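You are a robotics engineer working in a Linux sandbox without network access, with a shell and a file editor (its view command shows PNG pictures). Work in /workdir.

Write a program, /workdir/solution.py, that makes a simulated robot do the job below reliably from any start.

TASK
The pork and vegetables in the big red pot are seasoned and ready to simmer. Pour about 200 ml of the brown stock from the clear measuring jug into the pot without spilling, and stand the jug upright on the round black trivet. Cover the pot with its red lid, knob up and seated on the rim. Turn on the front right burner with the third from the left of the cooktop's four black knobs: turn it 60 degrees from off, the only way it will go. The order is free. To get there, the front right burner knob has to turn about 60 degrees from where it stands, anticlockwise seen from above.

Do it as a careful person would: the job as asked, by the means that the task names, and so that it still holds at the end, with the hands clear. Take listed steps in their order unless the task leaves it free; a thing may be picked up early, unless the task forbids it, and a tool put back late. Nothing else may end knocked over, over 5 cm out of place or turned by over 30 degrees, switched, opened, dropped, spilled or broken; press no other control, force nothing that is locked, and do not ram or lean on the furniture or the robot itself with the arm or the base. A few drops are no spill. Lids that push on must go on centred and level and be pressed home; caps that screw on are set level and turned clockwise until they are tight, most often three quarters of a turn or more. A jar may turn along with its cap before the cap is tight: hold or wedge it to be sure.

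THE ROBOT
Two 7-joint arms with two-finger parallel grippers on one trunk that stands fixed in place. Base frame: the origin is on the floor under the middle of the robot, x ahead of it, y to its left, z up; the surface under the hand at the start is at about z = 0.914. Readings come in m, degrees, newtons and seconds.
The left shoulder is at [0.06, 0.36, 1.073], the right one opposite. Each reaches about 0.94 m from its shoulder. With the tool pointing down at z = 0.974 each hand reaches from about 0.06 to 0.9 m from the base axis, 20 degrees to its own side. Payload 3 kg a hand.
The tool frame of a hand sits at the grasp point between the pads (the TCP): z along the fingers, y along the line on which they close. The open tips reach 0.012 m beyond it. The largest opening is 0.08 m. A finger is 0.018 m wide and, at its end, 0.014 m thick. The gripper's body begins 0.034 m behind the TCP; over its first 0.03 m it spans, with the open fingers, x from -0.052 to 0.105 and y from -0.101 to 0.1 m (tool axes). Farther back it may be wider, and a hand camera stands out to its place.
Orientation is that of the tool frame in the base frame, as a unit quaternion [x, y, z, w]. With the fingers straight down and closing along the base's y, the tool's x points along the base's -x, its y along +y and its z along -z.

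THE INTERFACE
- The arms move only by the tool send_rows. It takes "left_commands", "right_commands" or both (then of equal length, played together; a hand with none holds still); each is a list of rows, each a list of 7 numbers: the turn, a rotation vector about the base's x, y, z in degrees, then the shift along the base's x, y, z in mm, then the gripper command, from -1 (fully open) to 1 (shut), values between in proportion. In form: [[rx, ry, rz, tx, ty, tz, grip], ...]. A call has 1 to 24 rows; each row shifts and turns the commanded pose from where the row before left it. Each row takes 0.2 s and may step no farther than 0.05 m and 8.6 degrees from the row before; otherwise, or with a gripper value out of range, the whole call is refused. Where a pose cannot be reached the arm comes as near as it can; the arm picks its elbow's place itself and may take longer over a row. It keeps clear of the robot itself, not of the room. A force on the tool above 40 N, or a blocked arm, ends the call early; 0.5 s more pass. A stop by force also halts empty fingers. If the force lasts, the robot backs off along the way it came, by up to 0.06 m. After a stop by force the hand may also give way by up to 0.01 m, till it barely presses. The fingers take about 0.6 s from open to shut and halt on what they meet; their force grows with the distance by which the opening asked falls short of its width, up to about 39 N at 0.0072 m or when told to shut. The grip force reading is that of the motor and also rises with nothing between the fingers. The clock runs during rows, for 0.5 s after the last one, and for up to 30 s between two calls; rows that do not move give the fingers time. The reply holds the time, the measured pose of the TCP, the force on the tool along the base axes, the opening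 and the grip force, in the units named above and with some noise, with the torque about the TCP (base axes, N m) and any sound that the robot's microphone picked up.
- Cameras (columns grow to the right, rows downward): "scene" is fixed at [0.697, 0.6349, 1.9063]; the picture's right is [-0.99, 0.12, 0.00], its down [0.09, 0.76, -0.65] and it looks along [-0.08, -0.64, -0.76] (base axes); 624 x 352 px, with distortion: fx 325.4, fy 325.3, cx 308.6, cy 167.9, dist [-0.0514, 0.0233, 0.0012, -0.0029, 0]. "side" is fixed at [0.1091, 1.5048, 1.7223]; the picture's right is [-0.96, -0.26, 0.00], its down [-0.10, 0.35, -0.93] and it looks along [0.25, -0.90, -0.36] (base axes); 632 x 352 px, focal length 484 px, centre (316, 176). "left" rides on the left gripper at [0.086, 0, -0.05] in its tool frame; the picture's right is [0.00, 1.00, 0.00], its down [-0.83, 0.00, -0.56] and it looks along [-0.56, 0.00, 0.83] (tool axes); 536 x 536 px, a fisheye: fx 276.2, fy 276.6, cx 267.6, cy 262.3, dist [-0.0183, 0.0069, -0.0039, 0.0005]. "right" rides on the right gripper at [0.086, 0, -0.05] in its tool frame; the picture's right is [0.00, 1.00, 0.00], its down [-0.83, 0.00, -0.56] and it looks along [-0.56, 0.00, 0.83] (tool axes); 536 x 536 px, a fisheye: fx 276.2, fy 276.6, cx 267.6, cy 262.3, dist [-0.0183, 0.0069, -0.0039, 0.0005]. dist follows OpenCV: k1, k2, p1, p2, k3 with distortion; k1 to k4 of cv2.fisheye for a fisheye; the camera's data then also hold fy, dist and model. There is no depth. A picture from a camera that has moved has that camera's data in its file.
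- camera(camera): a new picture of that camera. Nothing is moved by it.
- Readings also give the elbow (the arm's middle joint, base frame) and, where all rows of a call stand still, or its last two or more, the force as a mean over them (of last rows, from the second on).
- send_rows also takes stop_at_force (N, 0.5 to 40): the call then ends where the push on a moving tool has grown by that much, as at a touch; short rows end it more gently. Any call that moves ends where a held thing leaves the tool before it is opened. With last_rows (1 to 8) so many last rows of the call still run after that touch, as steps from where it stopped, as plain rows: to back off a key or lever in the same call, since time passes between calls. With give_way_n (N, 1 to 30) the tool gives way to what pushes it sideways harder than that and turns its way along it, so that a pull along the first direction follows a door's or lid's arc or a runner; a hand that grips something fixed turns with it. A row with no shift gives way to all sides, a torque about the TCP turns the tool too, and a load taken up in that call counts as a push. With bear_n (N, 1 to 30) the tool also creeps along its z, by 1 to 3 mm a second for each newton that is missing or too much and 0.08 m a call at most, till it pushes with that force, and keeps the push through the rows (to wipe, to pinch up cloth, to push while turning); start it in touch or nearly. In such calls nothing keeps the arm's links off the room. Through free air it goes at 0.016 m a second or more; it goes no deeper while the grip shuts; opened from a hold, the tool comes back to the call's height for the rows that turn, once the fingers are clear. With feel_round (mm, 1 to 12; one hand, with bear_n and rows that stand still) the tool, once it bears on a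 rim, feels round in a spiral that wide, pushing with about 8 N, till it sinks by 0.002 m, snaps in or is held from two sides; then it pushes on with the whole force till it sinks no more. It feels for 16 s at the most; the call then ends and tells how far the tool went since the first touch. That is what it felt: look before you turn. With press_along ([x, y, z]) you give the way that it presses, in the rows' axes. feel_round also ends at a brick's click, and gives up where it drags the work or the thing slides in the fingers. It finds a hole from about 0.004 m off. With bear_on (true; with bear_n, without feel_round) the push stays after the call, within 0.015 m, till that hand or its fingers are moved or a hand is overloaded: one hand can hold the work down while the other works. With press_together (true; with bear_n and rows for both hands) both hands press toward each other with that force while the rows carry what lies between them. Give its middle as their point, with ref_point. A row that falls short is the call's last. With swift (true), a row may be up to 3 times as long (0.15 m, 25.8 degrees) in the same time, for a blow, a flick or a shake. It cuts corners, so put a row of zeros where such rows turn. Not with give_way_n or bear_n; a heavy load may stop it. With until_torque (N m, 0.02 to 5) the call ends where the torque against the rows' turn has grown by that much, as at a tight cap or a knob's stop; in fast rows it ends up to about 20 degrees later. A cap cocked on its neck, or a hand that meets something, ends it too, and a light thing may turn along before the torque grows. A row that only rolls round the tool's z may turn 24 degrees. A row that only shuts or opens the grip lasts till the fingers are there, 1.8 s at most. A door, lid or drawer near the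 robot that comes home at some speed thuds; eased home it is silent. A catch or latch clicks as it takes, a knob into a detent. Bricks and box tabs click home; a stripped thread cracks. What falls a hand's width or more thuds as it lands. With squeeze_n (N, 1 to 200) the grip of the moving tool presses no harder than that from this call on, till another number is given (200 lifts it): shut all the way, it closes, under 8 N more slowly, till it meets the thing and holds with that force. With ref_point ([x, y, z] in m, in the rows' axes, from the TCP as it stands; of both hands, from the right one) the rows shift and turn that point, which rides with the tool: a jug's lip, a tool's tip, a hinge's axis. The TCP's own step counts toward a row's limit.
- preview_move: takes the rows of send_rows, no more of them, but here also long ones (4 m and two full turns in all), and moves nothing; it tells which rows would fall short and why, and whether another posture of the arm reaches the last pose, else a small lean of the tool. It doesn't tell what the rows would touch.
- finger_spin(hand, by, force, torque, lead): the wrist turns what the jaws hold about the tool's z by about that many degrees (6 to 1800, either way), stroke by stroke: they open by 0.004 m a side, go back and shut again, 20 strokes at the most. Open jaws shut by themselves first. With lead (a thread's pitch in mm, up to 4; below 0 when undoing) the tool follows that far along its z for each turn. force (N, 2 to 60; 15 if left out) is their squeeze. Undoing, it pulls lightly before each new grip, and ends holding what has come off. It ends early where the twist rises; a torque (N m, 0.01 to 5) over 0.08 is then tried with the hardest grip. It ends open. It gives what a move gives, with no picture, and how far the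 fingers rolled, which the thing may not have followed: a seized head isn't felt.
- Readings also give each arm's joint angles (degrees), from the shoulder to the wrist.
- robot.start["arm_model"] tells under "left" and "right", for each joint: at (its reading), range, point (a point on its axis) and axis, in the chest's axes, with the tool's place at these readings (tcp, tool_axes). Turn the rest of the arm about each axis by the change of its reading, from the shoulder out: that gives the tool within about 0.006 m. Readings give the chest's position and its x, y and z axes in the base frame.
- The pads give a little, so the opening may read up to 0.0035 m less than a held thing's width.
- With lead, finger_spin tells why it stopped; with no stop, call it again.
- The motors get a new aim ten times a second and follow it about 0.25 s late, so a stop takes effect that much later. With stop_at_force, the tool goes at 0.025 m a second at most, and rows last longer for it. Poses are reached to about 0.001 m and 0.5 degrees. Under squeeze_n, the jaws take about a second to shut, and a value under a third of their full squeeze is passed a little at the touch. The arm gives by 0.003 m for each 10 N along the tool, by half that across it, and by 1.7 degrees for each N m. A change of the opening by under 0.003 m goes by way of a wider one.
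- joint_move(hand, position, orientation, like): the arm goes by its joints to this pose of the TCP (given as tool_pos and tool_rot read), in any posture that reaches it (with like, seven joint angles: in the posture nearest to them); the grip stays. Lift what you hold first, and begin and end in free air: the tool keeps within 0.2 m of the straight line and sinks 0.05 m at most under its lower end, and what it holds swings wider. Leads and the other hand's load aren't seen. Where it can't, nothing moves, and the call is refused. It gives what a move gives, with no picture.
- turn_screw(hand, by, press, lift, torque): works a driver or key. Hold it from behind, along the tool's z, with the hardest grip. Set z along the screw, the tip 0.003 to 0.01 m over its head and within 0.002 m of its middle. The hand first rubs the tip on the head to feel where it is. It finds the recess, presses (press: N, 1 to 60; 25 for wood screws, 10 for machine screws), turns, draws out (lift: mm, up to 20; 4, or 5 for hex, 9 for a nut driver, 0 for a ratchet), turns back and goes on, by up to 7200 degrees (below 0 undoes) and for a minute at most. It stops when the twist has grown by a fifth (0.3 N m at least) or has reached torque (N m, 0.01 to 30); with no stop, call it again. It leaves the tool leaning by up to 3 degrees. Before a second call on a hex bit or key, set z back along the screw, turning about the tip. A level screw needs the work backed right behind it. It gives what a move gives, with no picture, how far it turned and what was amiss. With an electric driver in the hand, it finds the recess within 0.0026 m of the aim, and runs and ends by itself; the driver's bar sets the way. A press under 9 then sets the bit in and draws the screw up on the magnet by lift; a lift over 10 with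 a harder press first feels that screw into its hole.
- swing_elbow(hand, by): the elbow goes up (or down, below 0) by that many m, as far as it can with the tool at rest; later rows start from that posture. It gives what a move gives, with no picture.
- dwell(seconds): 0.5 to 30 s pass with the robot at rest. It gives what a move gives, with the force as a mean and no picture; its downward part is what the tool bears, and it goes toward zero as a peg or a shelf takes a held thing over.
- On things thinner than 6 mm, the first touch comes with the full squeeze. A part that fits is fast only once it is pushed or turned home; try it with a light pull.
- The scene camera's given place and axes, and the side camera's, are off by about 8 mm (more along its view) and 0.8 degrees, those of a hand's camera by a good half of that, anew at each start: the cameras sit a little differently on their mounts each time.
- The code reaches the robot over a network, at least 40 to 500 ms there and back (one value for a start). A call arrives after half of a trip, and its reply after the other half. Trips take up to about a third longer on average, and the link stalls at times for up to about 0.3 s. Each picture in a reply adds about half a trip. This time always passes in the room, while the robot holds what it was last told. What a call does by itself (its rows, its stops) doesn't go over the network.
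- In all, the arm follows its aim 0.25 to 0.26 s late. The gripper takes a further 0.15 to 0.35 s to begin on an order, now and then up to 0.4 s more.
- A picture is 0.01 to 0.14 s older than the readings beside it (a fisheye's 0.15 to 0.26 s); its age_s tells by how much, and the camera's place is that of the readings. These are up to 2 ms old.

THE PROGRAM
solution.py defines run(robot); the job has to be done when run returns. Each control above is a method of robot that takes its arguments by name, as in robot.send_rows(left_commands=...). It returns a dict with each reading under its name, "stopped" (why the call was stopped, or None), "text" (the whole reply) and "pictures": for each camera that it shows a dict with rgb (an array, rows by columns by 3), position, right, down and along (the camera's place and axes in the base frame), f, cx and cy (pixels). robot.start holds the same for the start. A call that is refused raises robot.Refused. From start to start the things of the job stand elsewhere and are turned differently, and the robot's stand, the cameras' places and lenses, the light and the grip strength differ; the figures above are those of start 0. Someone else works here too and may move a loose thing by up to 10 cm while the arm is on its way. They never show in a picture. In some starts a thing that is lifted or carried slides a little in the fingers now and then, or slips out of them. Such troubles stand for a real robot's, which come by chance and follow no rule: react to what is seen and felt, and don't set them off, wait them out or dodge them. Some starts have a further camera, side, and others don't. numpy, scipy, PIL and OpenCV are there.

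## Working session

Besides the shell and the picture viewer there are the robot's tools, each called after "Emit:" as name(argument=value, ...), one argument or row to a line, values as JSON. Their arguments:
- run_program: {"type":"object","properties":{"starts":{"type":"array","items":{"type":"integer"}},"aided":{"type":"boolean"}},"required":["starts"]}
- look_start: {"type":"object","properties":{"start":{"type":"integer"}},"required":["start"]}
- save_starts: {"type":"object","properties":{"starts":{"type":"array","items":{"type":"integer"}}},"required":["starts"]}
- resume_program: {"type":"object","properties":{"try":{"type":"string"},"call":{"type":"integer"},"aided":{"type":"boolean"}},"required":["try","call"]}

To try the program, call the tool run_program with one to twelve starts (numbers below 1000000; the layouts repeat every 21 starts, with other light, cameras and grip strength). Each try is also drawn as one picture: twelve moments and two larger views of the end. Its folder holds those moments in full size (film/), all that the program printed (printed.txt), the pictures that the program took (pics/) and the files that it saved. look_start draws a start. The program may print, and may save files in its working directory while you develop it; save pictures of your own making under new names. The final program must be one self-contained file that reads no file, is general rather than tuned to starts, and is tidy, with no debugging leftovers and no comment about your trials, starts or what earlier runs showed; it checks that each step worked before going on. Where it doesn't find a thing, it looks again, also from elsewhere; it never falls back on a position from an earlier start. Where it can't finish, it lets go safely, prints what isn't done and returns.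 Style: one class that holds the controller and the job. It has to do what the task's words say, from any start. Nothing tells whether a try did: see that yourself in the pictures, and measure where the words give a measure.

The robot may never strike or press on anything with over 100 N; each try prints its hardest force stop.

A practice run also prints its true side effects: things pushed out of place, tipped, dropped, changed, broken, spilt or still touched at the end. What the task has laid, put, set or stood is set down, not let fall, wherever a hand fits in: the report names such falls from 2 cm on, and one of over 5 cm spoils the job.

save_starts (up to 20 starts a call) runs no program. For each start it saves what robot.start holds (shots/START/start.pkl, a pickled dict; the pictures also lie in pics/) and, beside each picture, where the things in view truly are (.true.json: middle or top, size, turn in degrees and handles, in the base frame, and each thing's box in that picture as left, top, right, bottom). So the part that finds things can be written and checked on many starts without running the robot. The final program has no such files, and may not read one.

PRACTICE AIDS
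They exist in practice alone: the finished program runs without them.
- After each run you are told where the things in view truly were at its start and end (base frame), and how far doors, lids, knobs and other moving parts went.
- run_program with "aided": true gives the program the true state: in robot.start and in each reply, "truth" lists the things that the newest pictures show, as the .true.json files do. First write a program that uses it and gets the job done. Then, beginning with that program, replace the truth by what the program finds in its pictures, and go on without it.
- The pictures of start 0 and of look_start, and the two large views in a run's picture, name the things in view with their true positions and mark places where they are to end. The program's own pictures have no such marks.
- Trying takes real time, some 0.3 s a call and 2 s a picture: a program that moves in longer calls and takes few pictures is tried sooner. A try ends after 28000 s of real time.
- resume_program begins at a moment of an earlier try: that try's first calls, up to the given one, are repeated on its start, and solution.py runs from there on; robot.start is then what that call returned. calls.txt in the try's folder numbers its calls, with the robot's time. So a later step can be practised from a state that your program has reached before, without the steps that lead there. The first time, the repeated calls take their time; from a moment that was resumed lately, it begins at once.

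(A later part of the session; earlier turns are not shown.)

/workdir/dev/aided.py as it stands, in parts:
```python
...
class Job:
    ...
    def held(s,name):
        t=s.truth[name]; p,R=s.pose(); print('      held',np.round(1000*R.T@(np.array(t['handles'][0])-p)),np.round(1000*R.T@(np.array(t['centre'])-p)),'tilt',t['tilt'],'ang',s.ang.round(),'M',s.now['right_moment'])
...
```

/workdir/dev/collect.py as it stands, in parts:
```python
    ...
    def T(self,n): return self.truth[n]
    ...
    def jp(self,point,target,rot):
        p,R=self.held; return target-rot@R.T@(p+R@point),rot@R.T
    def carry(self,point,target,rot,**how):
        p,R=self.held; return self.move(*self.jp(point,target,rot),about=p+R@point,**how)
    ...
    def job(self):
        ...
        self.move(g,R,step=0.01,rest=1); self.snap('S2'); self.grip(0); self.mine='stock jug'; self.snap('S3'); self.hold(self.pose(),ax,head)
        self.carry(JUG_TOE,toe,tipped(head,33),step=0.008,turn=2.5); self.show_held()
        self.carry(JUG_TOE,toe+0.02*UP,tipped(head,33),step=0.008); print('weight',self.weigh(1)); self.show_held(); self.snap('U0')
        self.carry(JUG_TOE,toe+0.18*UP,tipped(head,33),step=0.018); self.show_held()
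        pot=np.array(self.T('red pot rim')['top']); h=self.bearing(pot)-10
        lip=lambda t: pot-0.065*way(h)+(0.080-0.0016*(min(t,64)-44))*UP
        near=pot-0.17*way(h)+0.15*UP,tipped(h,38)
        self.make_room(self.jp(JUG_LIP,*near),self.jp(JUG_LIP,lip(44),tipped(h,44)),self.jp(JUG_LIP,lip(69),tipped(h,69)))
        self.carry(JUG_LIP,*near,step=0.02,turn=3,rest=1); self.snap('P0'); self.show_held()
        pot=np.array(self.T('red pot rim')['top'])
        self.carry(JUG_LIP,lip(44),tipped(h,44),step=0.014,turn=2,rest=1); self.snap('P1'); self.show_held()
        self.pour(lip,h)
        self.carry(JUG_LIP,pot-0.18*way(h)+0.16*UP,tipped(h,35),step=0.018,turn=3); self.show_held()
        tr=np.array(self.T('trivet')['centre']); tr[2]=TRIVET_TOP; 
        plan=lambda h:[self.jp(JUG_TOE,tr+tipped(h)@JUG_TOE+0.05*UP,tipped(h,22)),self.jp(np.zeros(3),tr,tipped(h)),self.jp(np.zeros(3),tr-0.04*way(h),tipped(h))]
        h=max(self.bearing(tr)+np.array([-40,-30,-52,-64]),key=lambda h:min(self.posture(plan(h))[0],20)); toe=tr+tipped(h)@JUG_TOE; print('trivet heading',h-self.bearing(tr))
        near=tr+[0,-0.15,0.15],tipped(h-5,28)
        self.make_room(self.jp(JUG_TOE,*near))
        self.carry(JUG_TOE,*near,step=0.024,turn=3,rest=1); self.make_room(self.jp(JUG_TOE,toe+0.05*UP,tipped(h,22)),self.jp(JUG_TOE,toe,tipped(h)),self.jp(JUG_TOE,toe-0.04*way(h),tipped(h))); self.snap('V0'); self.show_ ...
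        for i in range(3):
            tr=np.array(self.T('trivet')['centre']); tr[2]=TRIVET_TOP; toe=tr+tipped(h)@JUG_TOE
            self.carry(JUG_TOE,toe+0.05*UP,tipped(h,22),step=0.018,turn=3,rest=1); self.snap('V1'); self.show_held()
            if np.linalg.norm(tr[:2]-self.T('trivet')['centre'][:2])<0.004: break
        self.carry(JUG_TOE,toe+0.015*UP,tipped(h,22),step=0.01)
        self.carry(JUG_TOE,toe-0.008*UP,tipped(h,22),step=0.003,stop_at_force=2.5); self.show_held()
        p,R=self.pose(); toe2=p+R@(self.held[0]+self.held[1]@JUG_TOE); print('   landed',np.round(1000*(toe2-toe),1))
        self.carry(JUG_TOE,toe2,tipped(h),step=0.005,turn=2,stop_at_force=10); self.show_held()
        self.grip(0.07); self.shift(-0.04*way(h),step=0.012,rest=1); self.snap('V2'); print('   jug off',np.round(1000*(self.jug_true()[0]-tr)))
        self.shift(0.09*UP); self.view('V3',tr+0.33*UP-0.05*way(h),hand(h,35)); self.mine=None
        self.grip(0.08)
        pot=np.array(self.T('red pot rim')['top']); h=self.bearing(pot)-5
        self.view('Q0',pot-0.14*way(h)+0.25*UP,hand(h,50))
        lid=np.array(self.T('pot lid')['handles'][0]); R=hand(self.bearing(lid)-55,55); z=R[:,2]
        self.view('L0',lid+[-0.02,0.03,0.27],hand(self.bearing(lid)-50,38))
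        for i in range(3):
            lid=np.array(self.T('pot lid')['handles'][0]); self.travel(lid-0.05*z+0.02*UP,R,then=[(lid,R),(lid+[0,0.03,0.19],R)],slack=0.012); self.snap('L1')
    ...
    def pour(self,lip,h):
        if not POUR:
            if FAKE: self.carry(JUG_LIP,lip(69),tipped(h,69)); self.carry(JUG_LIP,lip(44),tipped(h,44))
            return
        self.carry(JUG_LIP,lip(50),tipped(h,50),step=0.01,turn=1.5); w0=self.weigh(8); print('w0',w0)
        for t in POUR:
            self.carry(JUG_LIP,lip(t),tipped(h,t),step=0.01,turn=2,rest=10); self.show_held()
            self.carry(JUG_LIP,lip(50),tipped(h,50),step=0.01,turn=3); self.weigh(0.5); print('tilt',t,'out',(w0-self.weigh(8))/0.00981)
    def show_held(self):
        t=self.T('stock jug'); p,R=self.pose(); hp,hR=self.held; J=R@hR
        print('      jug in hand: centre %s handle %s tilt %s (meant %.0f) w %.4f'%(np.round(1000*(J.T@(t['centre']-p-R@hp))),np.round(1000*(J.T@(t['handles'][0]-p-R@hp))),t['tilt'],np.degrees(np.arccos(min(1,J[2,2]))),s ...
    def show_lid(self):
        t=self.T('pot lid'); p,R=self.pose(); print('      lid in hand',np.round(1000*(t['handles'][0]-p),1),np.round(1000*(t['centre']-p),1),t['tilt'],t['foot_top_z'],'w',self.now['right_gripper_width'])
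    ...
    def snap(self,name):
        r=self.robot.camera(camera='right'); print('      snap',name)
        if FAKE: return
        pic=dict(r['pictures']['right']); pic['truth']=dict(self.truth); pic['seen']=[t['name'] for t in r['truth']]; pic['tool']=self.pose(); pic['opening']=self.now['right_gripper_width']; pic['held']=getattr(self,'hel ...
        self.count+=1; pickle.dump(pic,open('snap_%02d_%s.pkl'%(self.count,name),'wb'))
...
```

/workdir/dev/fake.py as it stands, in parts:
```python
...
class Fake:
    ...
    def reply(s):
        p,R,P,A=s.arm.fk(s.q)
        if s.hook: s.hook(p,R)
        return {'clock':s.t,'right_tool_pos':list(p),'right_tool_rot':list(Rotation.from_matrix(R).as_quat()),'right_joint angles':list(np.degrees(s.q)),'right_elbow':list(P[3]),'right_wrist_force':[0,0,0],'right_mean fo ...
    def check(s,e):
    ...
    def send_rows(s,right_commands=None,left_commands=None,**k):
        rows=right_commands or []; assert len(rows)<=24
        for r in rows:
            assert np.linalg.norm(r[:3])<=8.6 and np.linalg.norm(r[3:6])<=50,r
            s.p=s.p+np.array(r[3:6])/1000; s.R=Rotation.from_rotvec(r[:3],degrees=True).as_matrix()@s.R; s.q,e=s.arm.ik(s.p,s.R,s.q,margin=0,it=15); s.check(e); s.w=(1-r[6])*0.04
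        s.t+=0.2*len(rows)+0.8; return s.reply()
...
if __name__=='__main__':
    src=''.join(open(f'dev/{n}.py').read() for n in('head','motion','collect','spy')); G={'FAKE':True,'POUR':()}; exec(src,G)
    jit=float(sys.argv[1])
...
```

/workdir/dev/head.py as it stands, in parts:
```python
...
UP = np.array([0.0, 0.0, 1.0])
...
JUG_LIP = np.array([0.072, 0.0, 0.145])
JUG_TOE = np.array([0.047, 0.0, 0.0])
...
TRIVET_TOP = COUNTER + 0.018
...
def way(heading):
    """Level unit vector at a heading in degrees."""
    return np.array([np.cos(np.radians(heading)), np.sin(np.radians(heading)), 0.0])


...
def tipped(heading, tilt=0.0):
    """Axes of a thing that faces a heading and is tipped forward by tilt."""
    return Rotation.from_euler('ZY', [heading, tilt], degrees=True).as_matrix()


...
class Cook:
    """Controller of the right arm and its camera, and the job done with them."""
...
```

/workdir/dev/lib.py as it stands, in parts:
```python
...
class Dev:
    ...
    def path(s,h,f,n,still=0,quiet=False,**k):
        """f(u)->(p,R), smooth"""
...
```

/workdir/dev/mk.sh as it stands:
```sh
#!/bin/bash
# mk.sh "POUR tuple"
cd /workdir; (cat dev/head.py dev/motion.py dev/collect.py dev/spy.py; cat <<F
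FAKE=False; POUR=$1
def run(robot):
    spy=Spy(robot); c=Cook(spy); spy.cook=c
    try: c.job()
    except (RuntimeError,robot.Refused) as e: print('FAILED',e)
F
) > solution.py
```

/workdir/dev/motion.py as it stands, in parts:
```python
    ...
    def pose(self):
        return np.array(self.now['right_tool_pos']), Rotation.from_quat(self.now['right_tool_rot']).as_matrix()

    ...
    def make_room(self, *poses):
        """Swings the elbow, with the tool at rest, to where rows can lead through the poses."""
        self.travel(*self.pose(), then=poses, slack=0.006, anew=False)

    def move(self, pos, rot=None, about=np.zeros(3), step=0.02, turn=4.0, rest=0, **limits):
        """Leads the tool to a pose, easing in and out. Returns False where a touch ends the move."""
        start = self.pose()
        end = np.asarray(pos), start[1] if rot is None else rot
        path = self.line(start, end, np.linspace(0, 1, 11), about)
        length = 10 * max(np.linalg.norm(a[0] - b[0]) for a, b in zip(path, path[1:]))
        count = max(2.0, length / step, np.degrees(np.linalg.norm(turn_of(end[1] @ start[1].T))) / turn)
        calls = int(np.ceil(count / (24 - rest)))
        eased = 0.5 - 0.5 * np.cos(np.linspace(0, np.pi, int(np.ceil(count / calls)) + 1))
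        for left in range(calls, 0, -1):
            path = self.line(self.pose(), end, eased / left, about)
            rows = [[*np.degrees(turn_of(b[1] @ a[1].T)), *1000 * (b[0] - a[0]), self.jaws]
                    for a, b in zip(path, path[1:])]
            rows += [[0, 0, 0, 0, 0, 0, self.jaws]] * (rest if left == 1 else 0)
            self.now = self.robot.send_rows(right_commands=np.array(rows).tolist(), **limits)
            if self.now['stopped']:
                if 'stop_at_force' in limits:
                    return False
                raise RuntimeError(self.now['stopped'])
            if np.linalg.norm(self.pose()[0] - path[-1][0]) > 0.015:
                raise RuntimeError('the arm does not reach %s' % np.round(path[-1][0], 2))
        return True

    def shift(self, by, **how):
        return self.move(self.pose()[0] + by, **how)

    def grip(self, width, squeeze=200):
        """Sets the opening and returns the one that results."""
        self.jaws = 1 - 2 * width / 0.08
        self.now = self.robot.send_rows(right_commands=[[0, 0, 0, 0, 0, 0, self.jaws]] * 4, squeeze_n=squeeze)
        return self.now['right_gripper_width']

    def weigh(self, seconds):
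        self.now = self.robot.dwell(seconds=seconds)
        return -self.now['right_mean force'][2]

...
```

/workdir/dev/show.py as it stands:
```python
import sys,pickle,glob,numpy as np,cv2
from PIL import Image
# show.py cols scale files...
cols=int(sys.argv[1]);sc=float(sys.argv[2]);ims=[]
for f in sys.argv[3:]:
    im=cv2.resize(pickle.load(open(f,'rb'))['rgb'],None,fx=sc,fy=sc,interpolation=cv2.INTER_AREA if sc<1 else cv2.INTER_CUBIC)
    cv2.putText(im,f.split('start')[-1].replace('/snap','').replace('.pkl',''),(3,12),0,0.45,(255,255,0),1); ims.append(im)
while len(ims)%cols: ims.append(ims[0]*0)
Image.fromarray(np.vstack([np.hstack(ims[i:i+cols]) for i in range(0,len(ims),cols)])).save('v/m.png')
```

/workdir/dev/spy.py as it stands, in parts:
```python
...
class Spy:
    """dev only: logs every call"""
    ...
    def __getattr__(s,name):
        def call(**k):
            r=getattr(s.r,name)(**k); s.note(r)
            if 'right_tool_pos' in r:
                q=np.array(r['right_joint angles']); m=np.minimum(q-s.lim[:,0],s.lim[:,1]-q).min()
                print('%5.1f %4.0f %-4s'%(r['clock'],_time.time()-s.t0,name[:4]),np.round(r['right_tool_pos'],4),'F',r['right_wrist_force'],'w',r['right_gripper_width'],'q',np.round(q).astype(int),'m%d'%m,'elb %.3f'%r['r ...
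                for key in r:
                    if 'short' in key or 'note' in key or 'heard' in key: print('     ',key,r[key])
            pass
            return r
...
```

View /workdir/v/m.png

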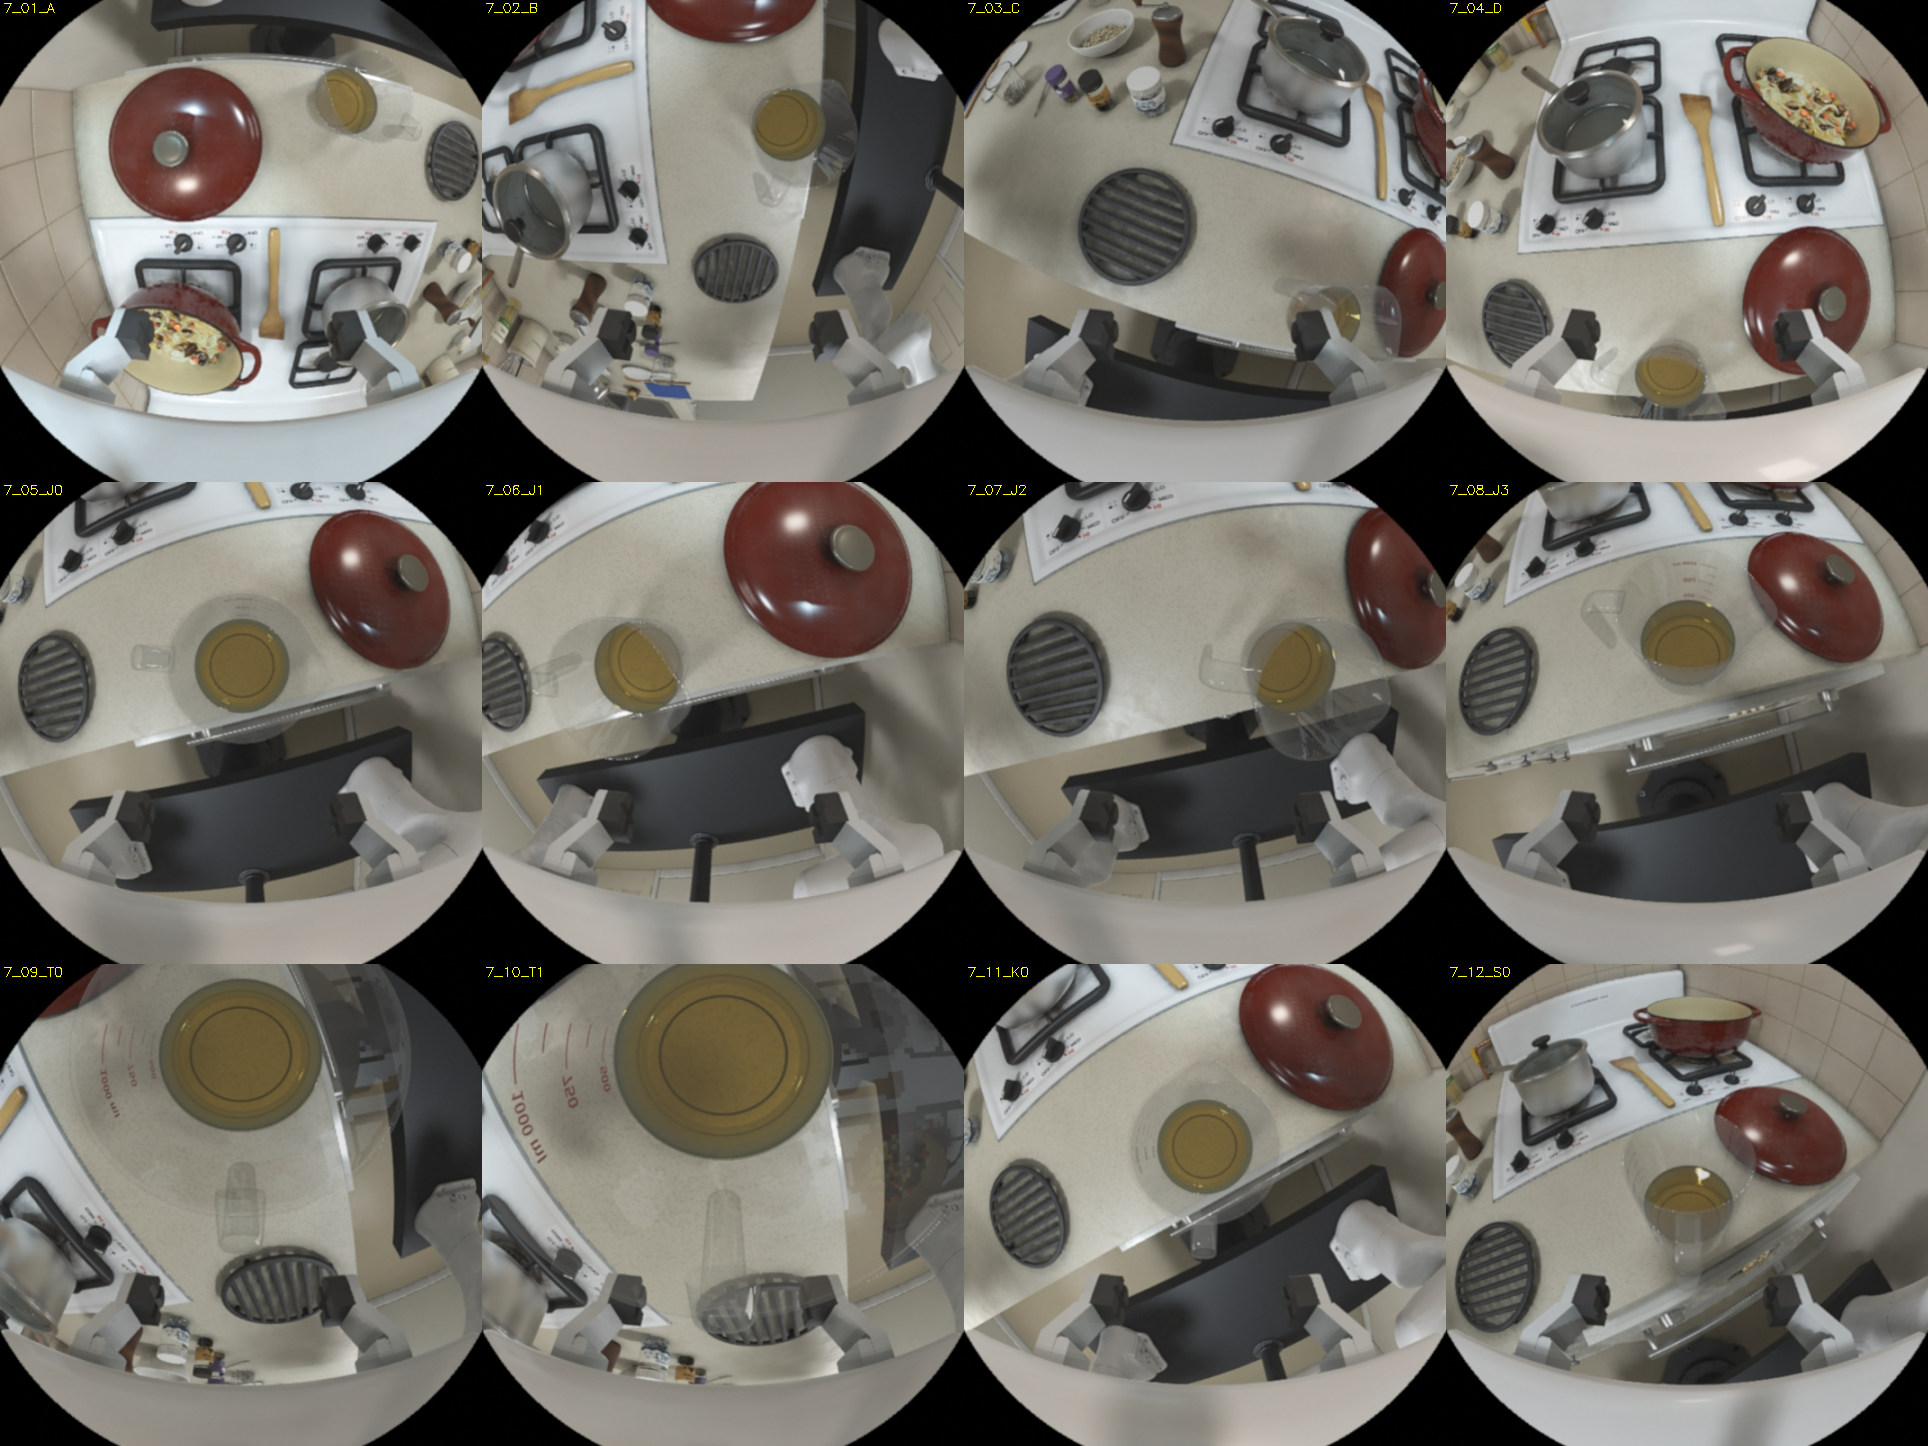

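```bash
cd /workdir; python dev/show.py 4 0.9 $(ls runs/012_start27/snap_*.pkl | sed -n 13,24p); cp v/m.png v/m1.png;  python dev/show.py 4 0.9 $(ls runs/012_start27/snap_*.pkl | sed -n 25,36p); cp v/m.png v/m2.png
```

```text
(no output)
```

View /workdir/v/m1.png

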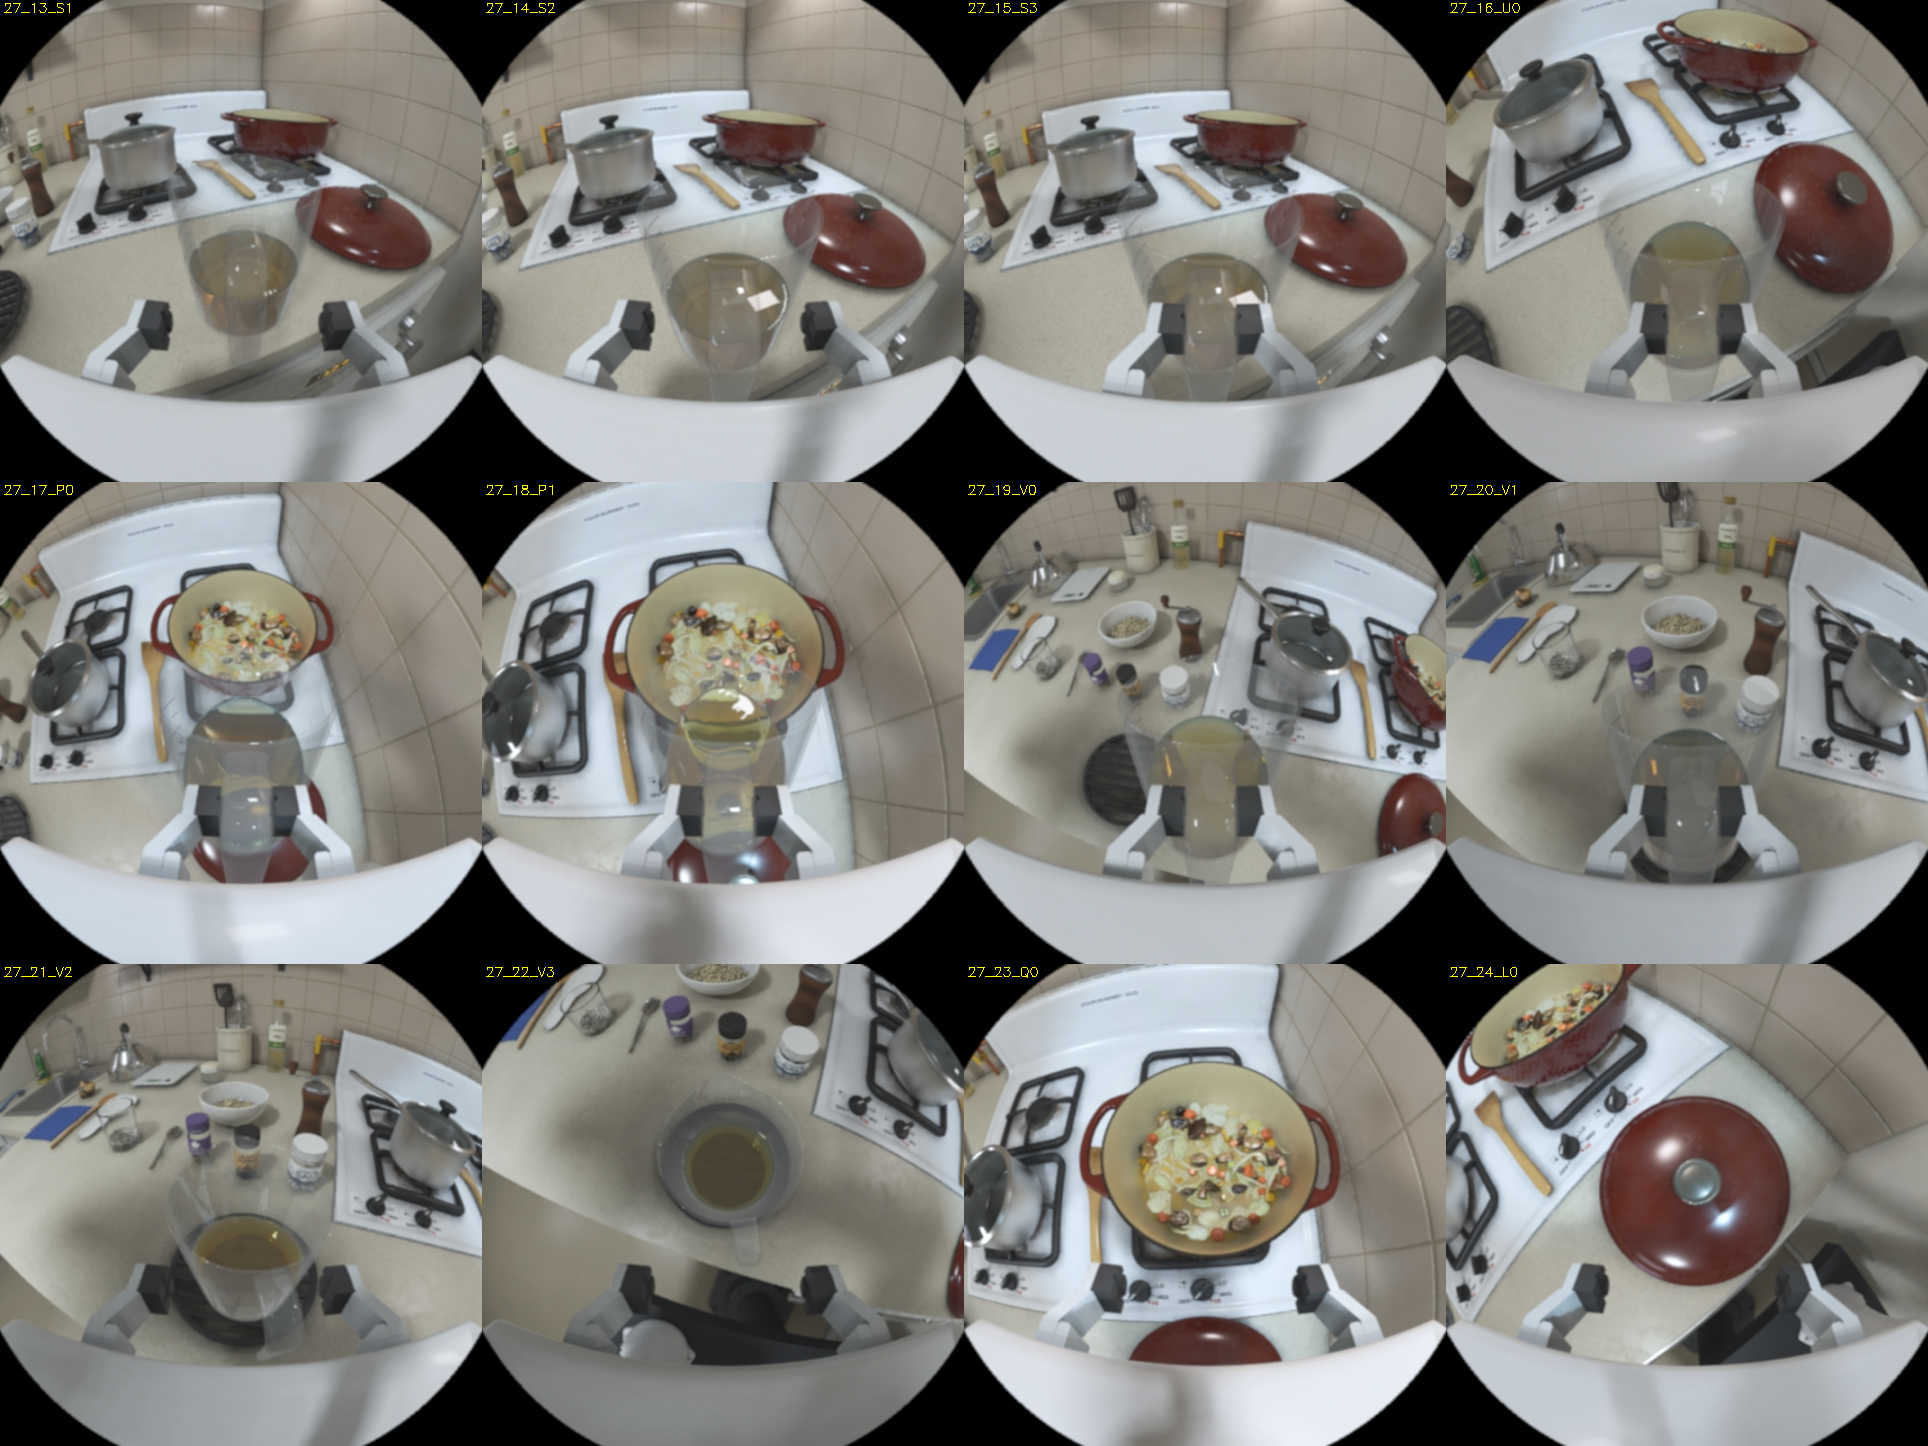

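View /workdir/v/m2.png

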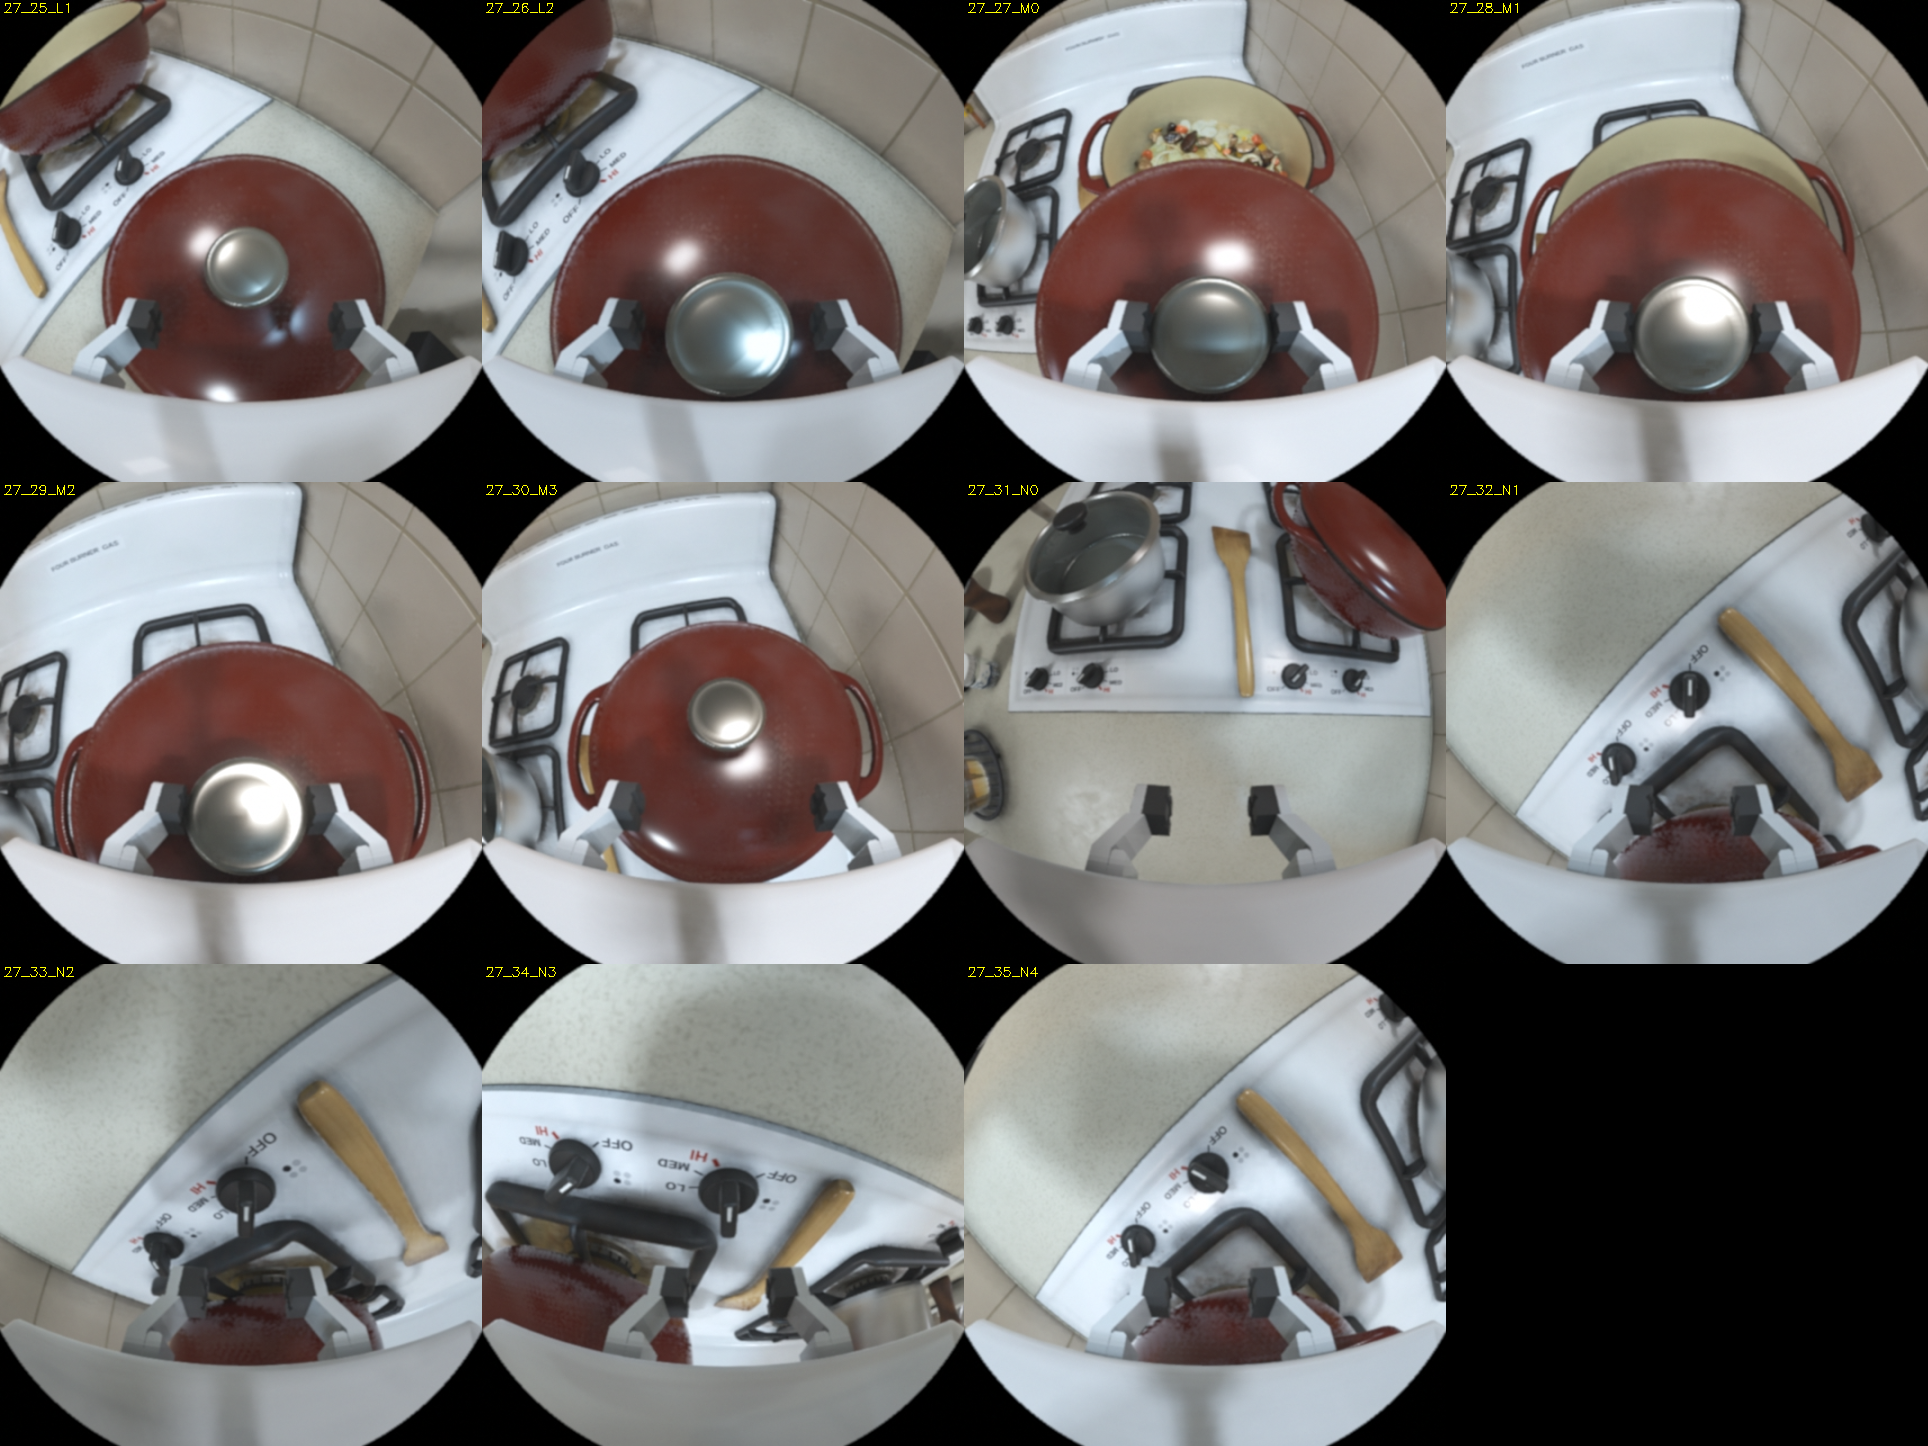

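```bash
cd /workdir; python - <<'E'
s=open('dev/collect.py').read()
a=s.index("        near=tr+[0,-0.15,0.15]"); b=s.index("        self.grip(0.07); self.shift(-0.04*way(h),step=0.012,rest=1); self.snap('V2')")
new='''        near=tr+[0,-0.15,0.15],tipped(h-5,32)
        self.make_room(self.jp(JUG_TOE,*near))
        self.carry(JUG_TOE,*near,step=0.024,turn=3,rest=1); self.make_room(self.jp(JUG_TOE,toe+0.05*UP,tipped(h,30)),self.jp(JUG_TOE,toe,tipped(h)),self.jp(JUG_TOE,toe-0.04*way(h),tipped(h))); self.snap('V0'); self.show_held()
        tr=np.array(self.T('trivet')['centre']); tr[2]=TRIVET_TOP
        self.carry(JUG_TOE,tr-0.02*way(h)-0.09*way(h+90)+0.05*UP,tipped(h,30),step=0.018,turn=3,rest=1); self.snap('W0'); self.weigh(1); self.show_held()
        if SAG and int(self.T('pot lid')['centre'][1]*1000)%3==0:
            print('   INDUCED SAG'); self.carry(JUG_TOE,tr-0.02*way(h)-0.09*way(h+90)+0.05*UP,tipped(h,8),turn=2,rest=3); self.show_held()
        for i in range(3):
            tr=np.array(self.T('trivet')['centre']); tr[2]=TRIVET_TOP; toe=tr+tipped(h)@JUG_TOE
            self.carry(JUG_TOE,toe+0.035*UP,tipped(h,30),step=0.018,turn=3,rest=1); self.snap('V1'); self.weigh(2); self.show_held()
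            if np.linalg.norm(tr[:2]-self.T('trivet')['centre'][:2])<0.004: break
        self.carry(JUG_TOE,toe-0.008*UP,tipped(h,30),step=0.004,stop_at_force=2.5); self.show_held()
        p,R=self.pose(); toe2=p+R@(self.held[0]+self.held[1]@JUG_TOE); print('   landed',np.round(1000*(toe2-toe),1))
        for t in (15,0):
            p,R=self.pose(); toe2=p+R@(self.held[0]+self.held[1]@JUG_TOE)
            self.carry(JUG_TOE,toe2,tipped(h,t),step=0.005,turn=1.5,bear_n=1.5,press_along=[0,0,-1]); self.show_held()
        self.now=self.robot.send_rows(right_commands=[[0,0,0,0,0,0,self.jaws]]*8,bear_n=3,press_along=[0,0,-1]); self.show_held(); print('   height',self.pose()[0][2]-TRIVET_TOP)
'''
s=s[:a]+new+s[b:]
s=s.replace("toe=tr+tipped(h)@JUG_TOE; print('trivet heading'","toe=tr+tipped(h)@JUG_TOE; print('trivet heading'").replace("JUG_TOE+0.05*UP,tipped(h,22)),self.jp(np.zeros(3),tr,tipped(h))","JUG_TOE+0.05*UP,tipped(h,30)),self.jp(np.zeros(3),tr,tipped(h))")
a=s.index("        self.carry(JUG_LIP,lip(50),tipped(h,50),step=0.01,turn=1.5)"); b=s.index("    def show_held")
s=s[:a]+'''        self.carry(JUG_LIP,lip(50),tipped(h,50),step=0.01,turn=1.5); w0=self.weigh(6); print('w0',w0); self.show_held(); t=61.5
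        for i in range(3):
            self.carry(JUG_LIP,lip(t),tipped(h,t),step=0.01,turn=2,rest=8); self.show_held(); self.snap('R%d'%i)
            self.carry(JUG_LIP,lip(50),tipped(h,50),step=0.01,turn=3); out=(w0-self.weigh(6))/0.00981; print('POUR tilt',t,'out',out); self.show_held()
            if out>185: break
            t+=min(4,(200-out)/25)
'''+s[b:]
s=s.replace("""self.now['right_gripper_width']))
    def show_lid""","""self.now['right_gripper_width']),'Mh %.3f'%(np.dot(self.now['right_moment'],R[:,1])),'dc %.4f'%np.dot(t['centre']-p,np.cross(UP,R[:,1])))
    def show_lid""")
s=s.replace("self.snap('P0'); self.show_held()","self.snap('P0'); self.show_held()")
open('dev/collect.py','w').write(s)
m=open('dev/motion.py').read()
m=m.replace("if np.linalg.norm(self.pose()[0] - path[-1][0]) > 0.015:","if 'bear_n' not in limits and np.linalg.norm(self.pose()[0] - path[-1][0]) > 0.015:")
open('dev/motion.py','w').write(m)
p=open('dev/spy.py').read()
p=p.replace("'F',r['right_wrist_force'],","'F',r['right_wrist_force'],'M',r['right_moment'],'mF',r.get('right_mean force',''),'g',r['right_grasp_force'],")
open('dev/spy.py','w').write(p)
f=open('dev/fake.py').read()
f=f.replace("'right_mean force':[0,0,0],","'right_mean force':[0,0,0],'right_moment':[0,0,0],'right_grasp_force':0,").replace("'POUR':()}","'POUR':(),'SAG':0}")
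open('dev/fake.py','w').write(f)
open('dev/mk.sh','w').write('''#!/bin/bash
cd /workdir; (cat dev/head.py dev/motion.py dev/collect.py dev/spy.py; cat <<F
FAKE=False; POUR=$1; SAG=1
import contextlib
def run(robot):
    spy=Spy(robot); c=Cook(spy); spy.cook=c
    with open('log.txt','w') as f, contextlib.redirect_stdout(f):
        try: c.job()
        except (RuntimeError,robot.Refused) as e: print('FAILED',e)
    print(''.join(l for l in open('log.txt') if any(k in l for k in('FAILED','!!!!','POUR','INDUCED'))))
F
) > solution.py
''')
E
dev/mk.sh 1; python dev/fake.py 0 2>&1 | cut -c1-150; grep -n "mean" runs/007_start0/printed.txt | head -3
```

```text
0 t 189 swiv 32 {'m': 24.819, 'elb': -0.376, 'err': 0.0, 'post': 0.201, 'left': 0.295, 'hand': 0.031} 
1 t 195 swiv 34 {'m': 10.239, 'elb': -0.377, 'err': 0.0, 'post': 0.129, 'left': 0.252, 'hand': 0.07} 
2 t 192 swiv 35 {'m': 23.649, 'elb': -0.378, 'err': 0.0, 'post': 0.147, 'left': 0.281, 'hand': 0.089} 
3 t 194 swiv 33 {'m': 21.864, 'elb': -0.397, 'err': 0.0, 'post': 0.168, 'left': 0.298, 'hand': 0.094} 
4 t 190 swiv 32 {'m': 29.779, 'elb': -0.365, 'err': 0.0, 'post': 0.183, 'left': 0.277, 'hand': 0.074} 
5 t 192 swiv 34 {'m': 24.798, 'elb': -0.376, 'err': 0.0, 'post': 0.216, 'left': 0.31, 'hand': 0.093} 
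6 t 194 swiv 34 {'m': 16.915, 'elb': -0.382, 'err': 0.0, 'post': 0.102, 'left': 0.233, 'hand': 0.052} 
7 t 189 swiv 35 {'m': 16.741, 'elb': -0.383, 'err': 0.0, 'post': 0.099, 'left': 0.313, 'hand': 0.088} 
8 t 112 swiv 15 {'m': 27.048, 'elb': -0.367, 'err': 0.0, 'post': 0.038, 'left': 0.299, 'hand': 0.115} the arm finds no way to [0.41 0.19 1.16]
9 t 187 swiv 32 {'m': 14.087, 'elb': -0.373, 'err': 0.0, 'post': 0.052, 'left': 0.344, 'hand': 0.088} 
10 t 195 swiv 34 {'m': 21.064, 'elb': -0.378, 'err': 0.0, 'post': 0.184, 'left': 0.268, 'hand': 0.064} 
11 t 194 swiv 33 {'m': 33.278, 'elb': -0.371, 'err': 0.0, 'post': 0.221, 'left': 0.354, 'hand': 0.093} 
12 t 188 swiv 35 {'m': 16.976, 'elb': -0.371, 'err': 0.0, 'post': 0.138, 'left': 0.33, 'hand': 0.071} 
13 t 193 swiv 32 {'m': 15.732, 'elb': -0.383, 'err': 0.0, 'post': 0.025, 'left': 0.279, 'hand': 0.078} 
14 t 188 swiv 31 {'m': 24.314, 'elb': -0.372, 'err': 0.0, 'post': 0.162, 'left': 0.304, 'hand': 0.076} 
15 t 168 swiv 29 {'m': 26.154, 'elb': -0.364, 'err': 0.0, 'post': 0.241, 'left': 0.311, 'hand': 0.078} 
16 t 190 swiv 33 {'m': 25.312, 'elb': -0.38, 'err': 0.0, 'post': 0.193, 'left': 0.244, 'hand': 0.093} 
17 t 193 swiv 35 {'m': 13.24, 'elb': -0.375, 'err': 0.0, 'post': 0.122, 'left': 0.312, 'hand': 0.074} 
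18 t 190 swiv 33 {'m': 24.814, 'elb': -0.376, 'err': 0.0, 'post': 0.155, 'left': 0.342, 'hand': 0.092} 
19 t 194 swiv 35 {'m': 32.872, 'elb': -0.38, 'err': 0.0, 'post': 0.216, 'left': 0.372, 'hand': 0.086} 
20 t 198 swiv 36 {'m': 24.794, 'elb': -0.376, 'err': 0.0, 'post': 0.137, 'left': 0.309, 'hand': 0.073} 
46:left_mean force: [-0.01, 0.06, 0.01]
55:right_mean force: [-0.03, 0.1, -3.9]
```

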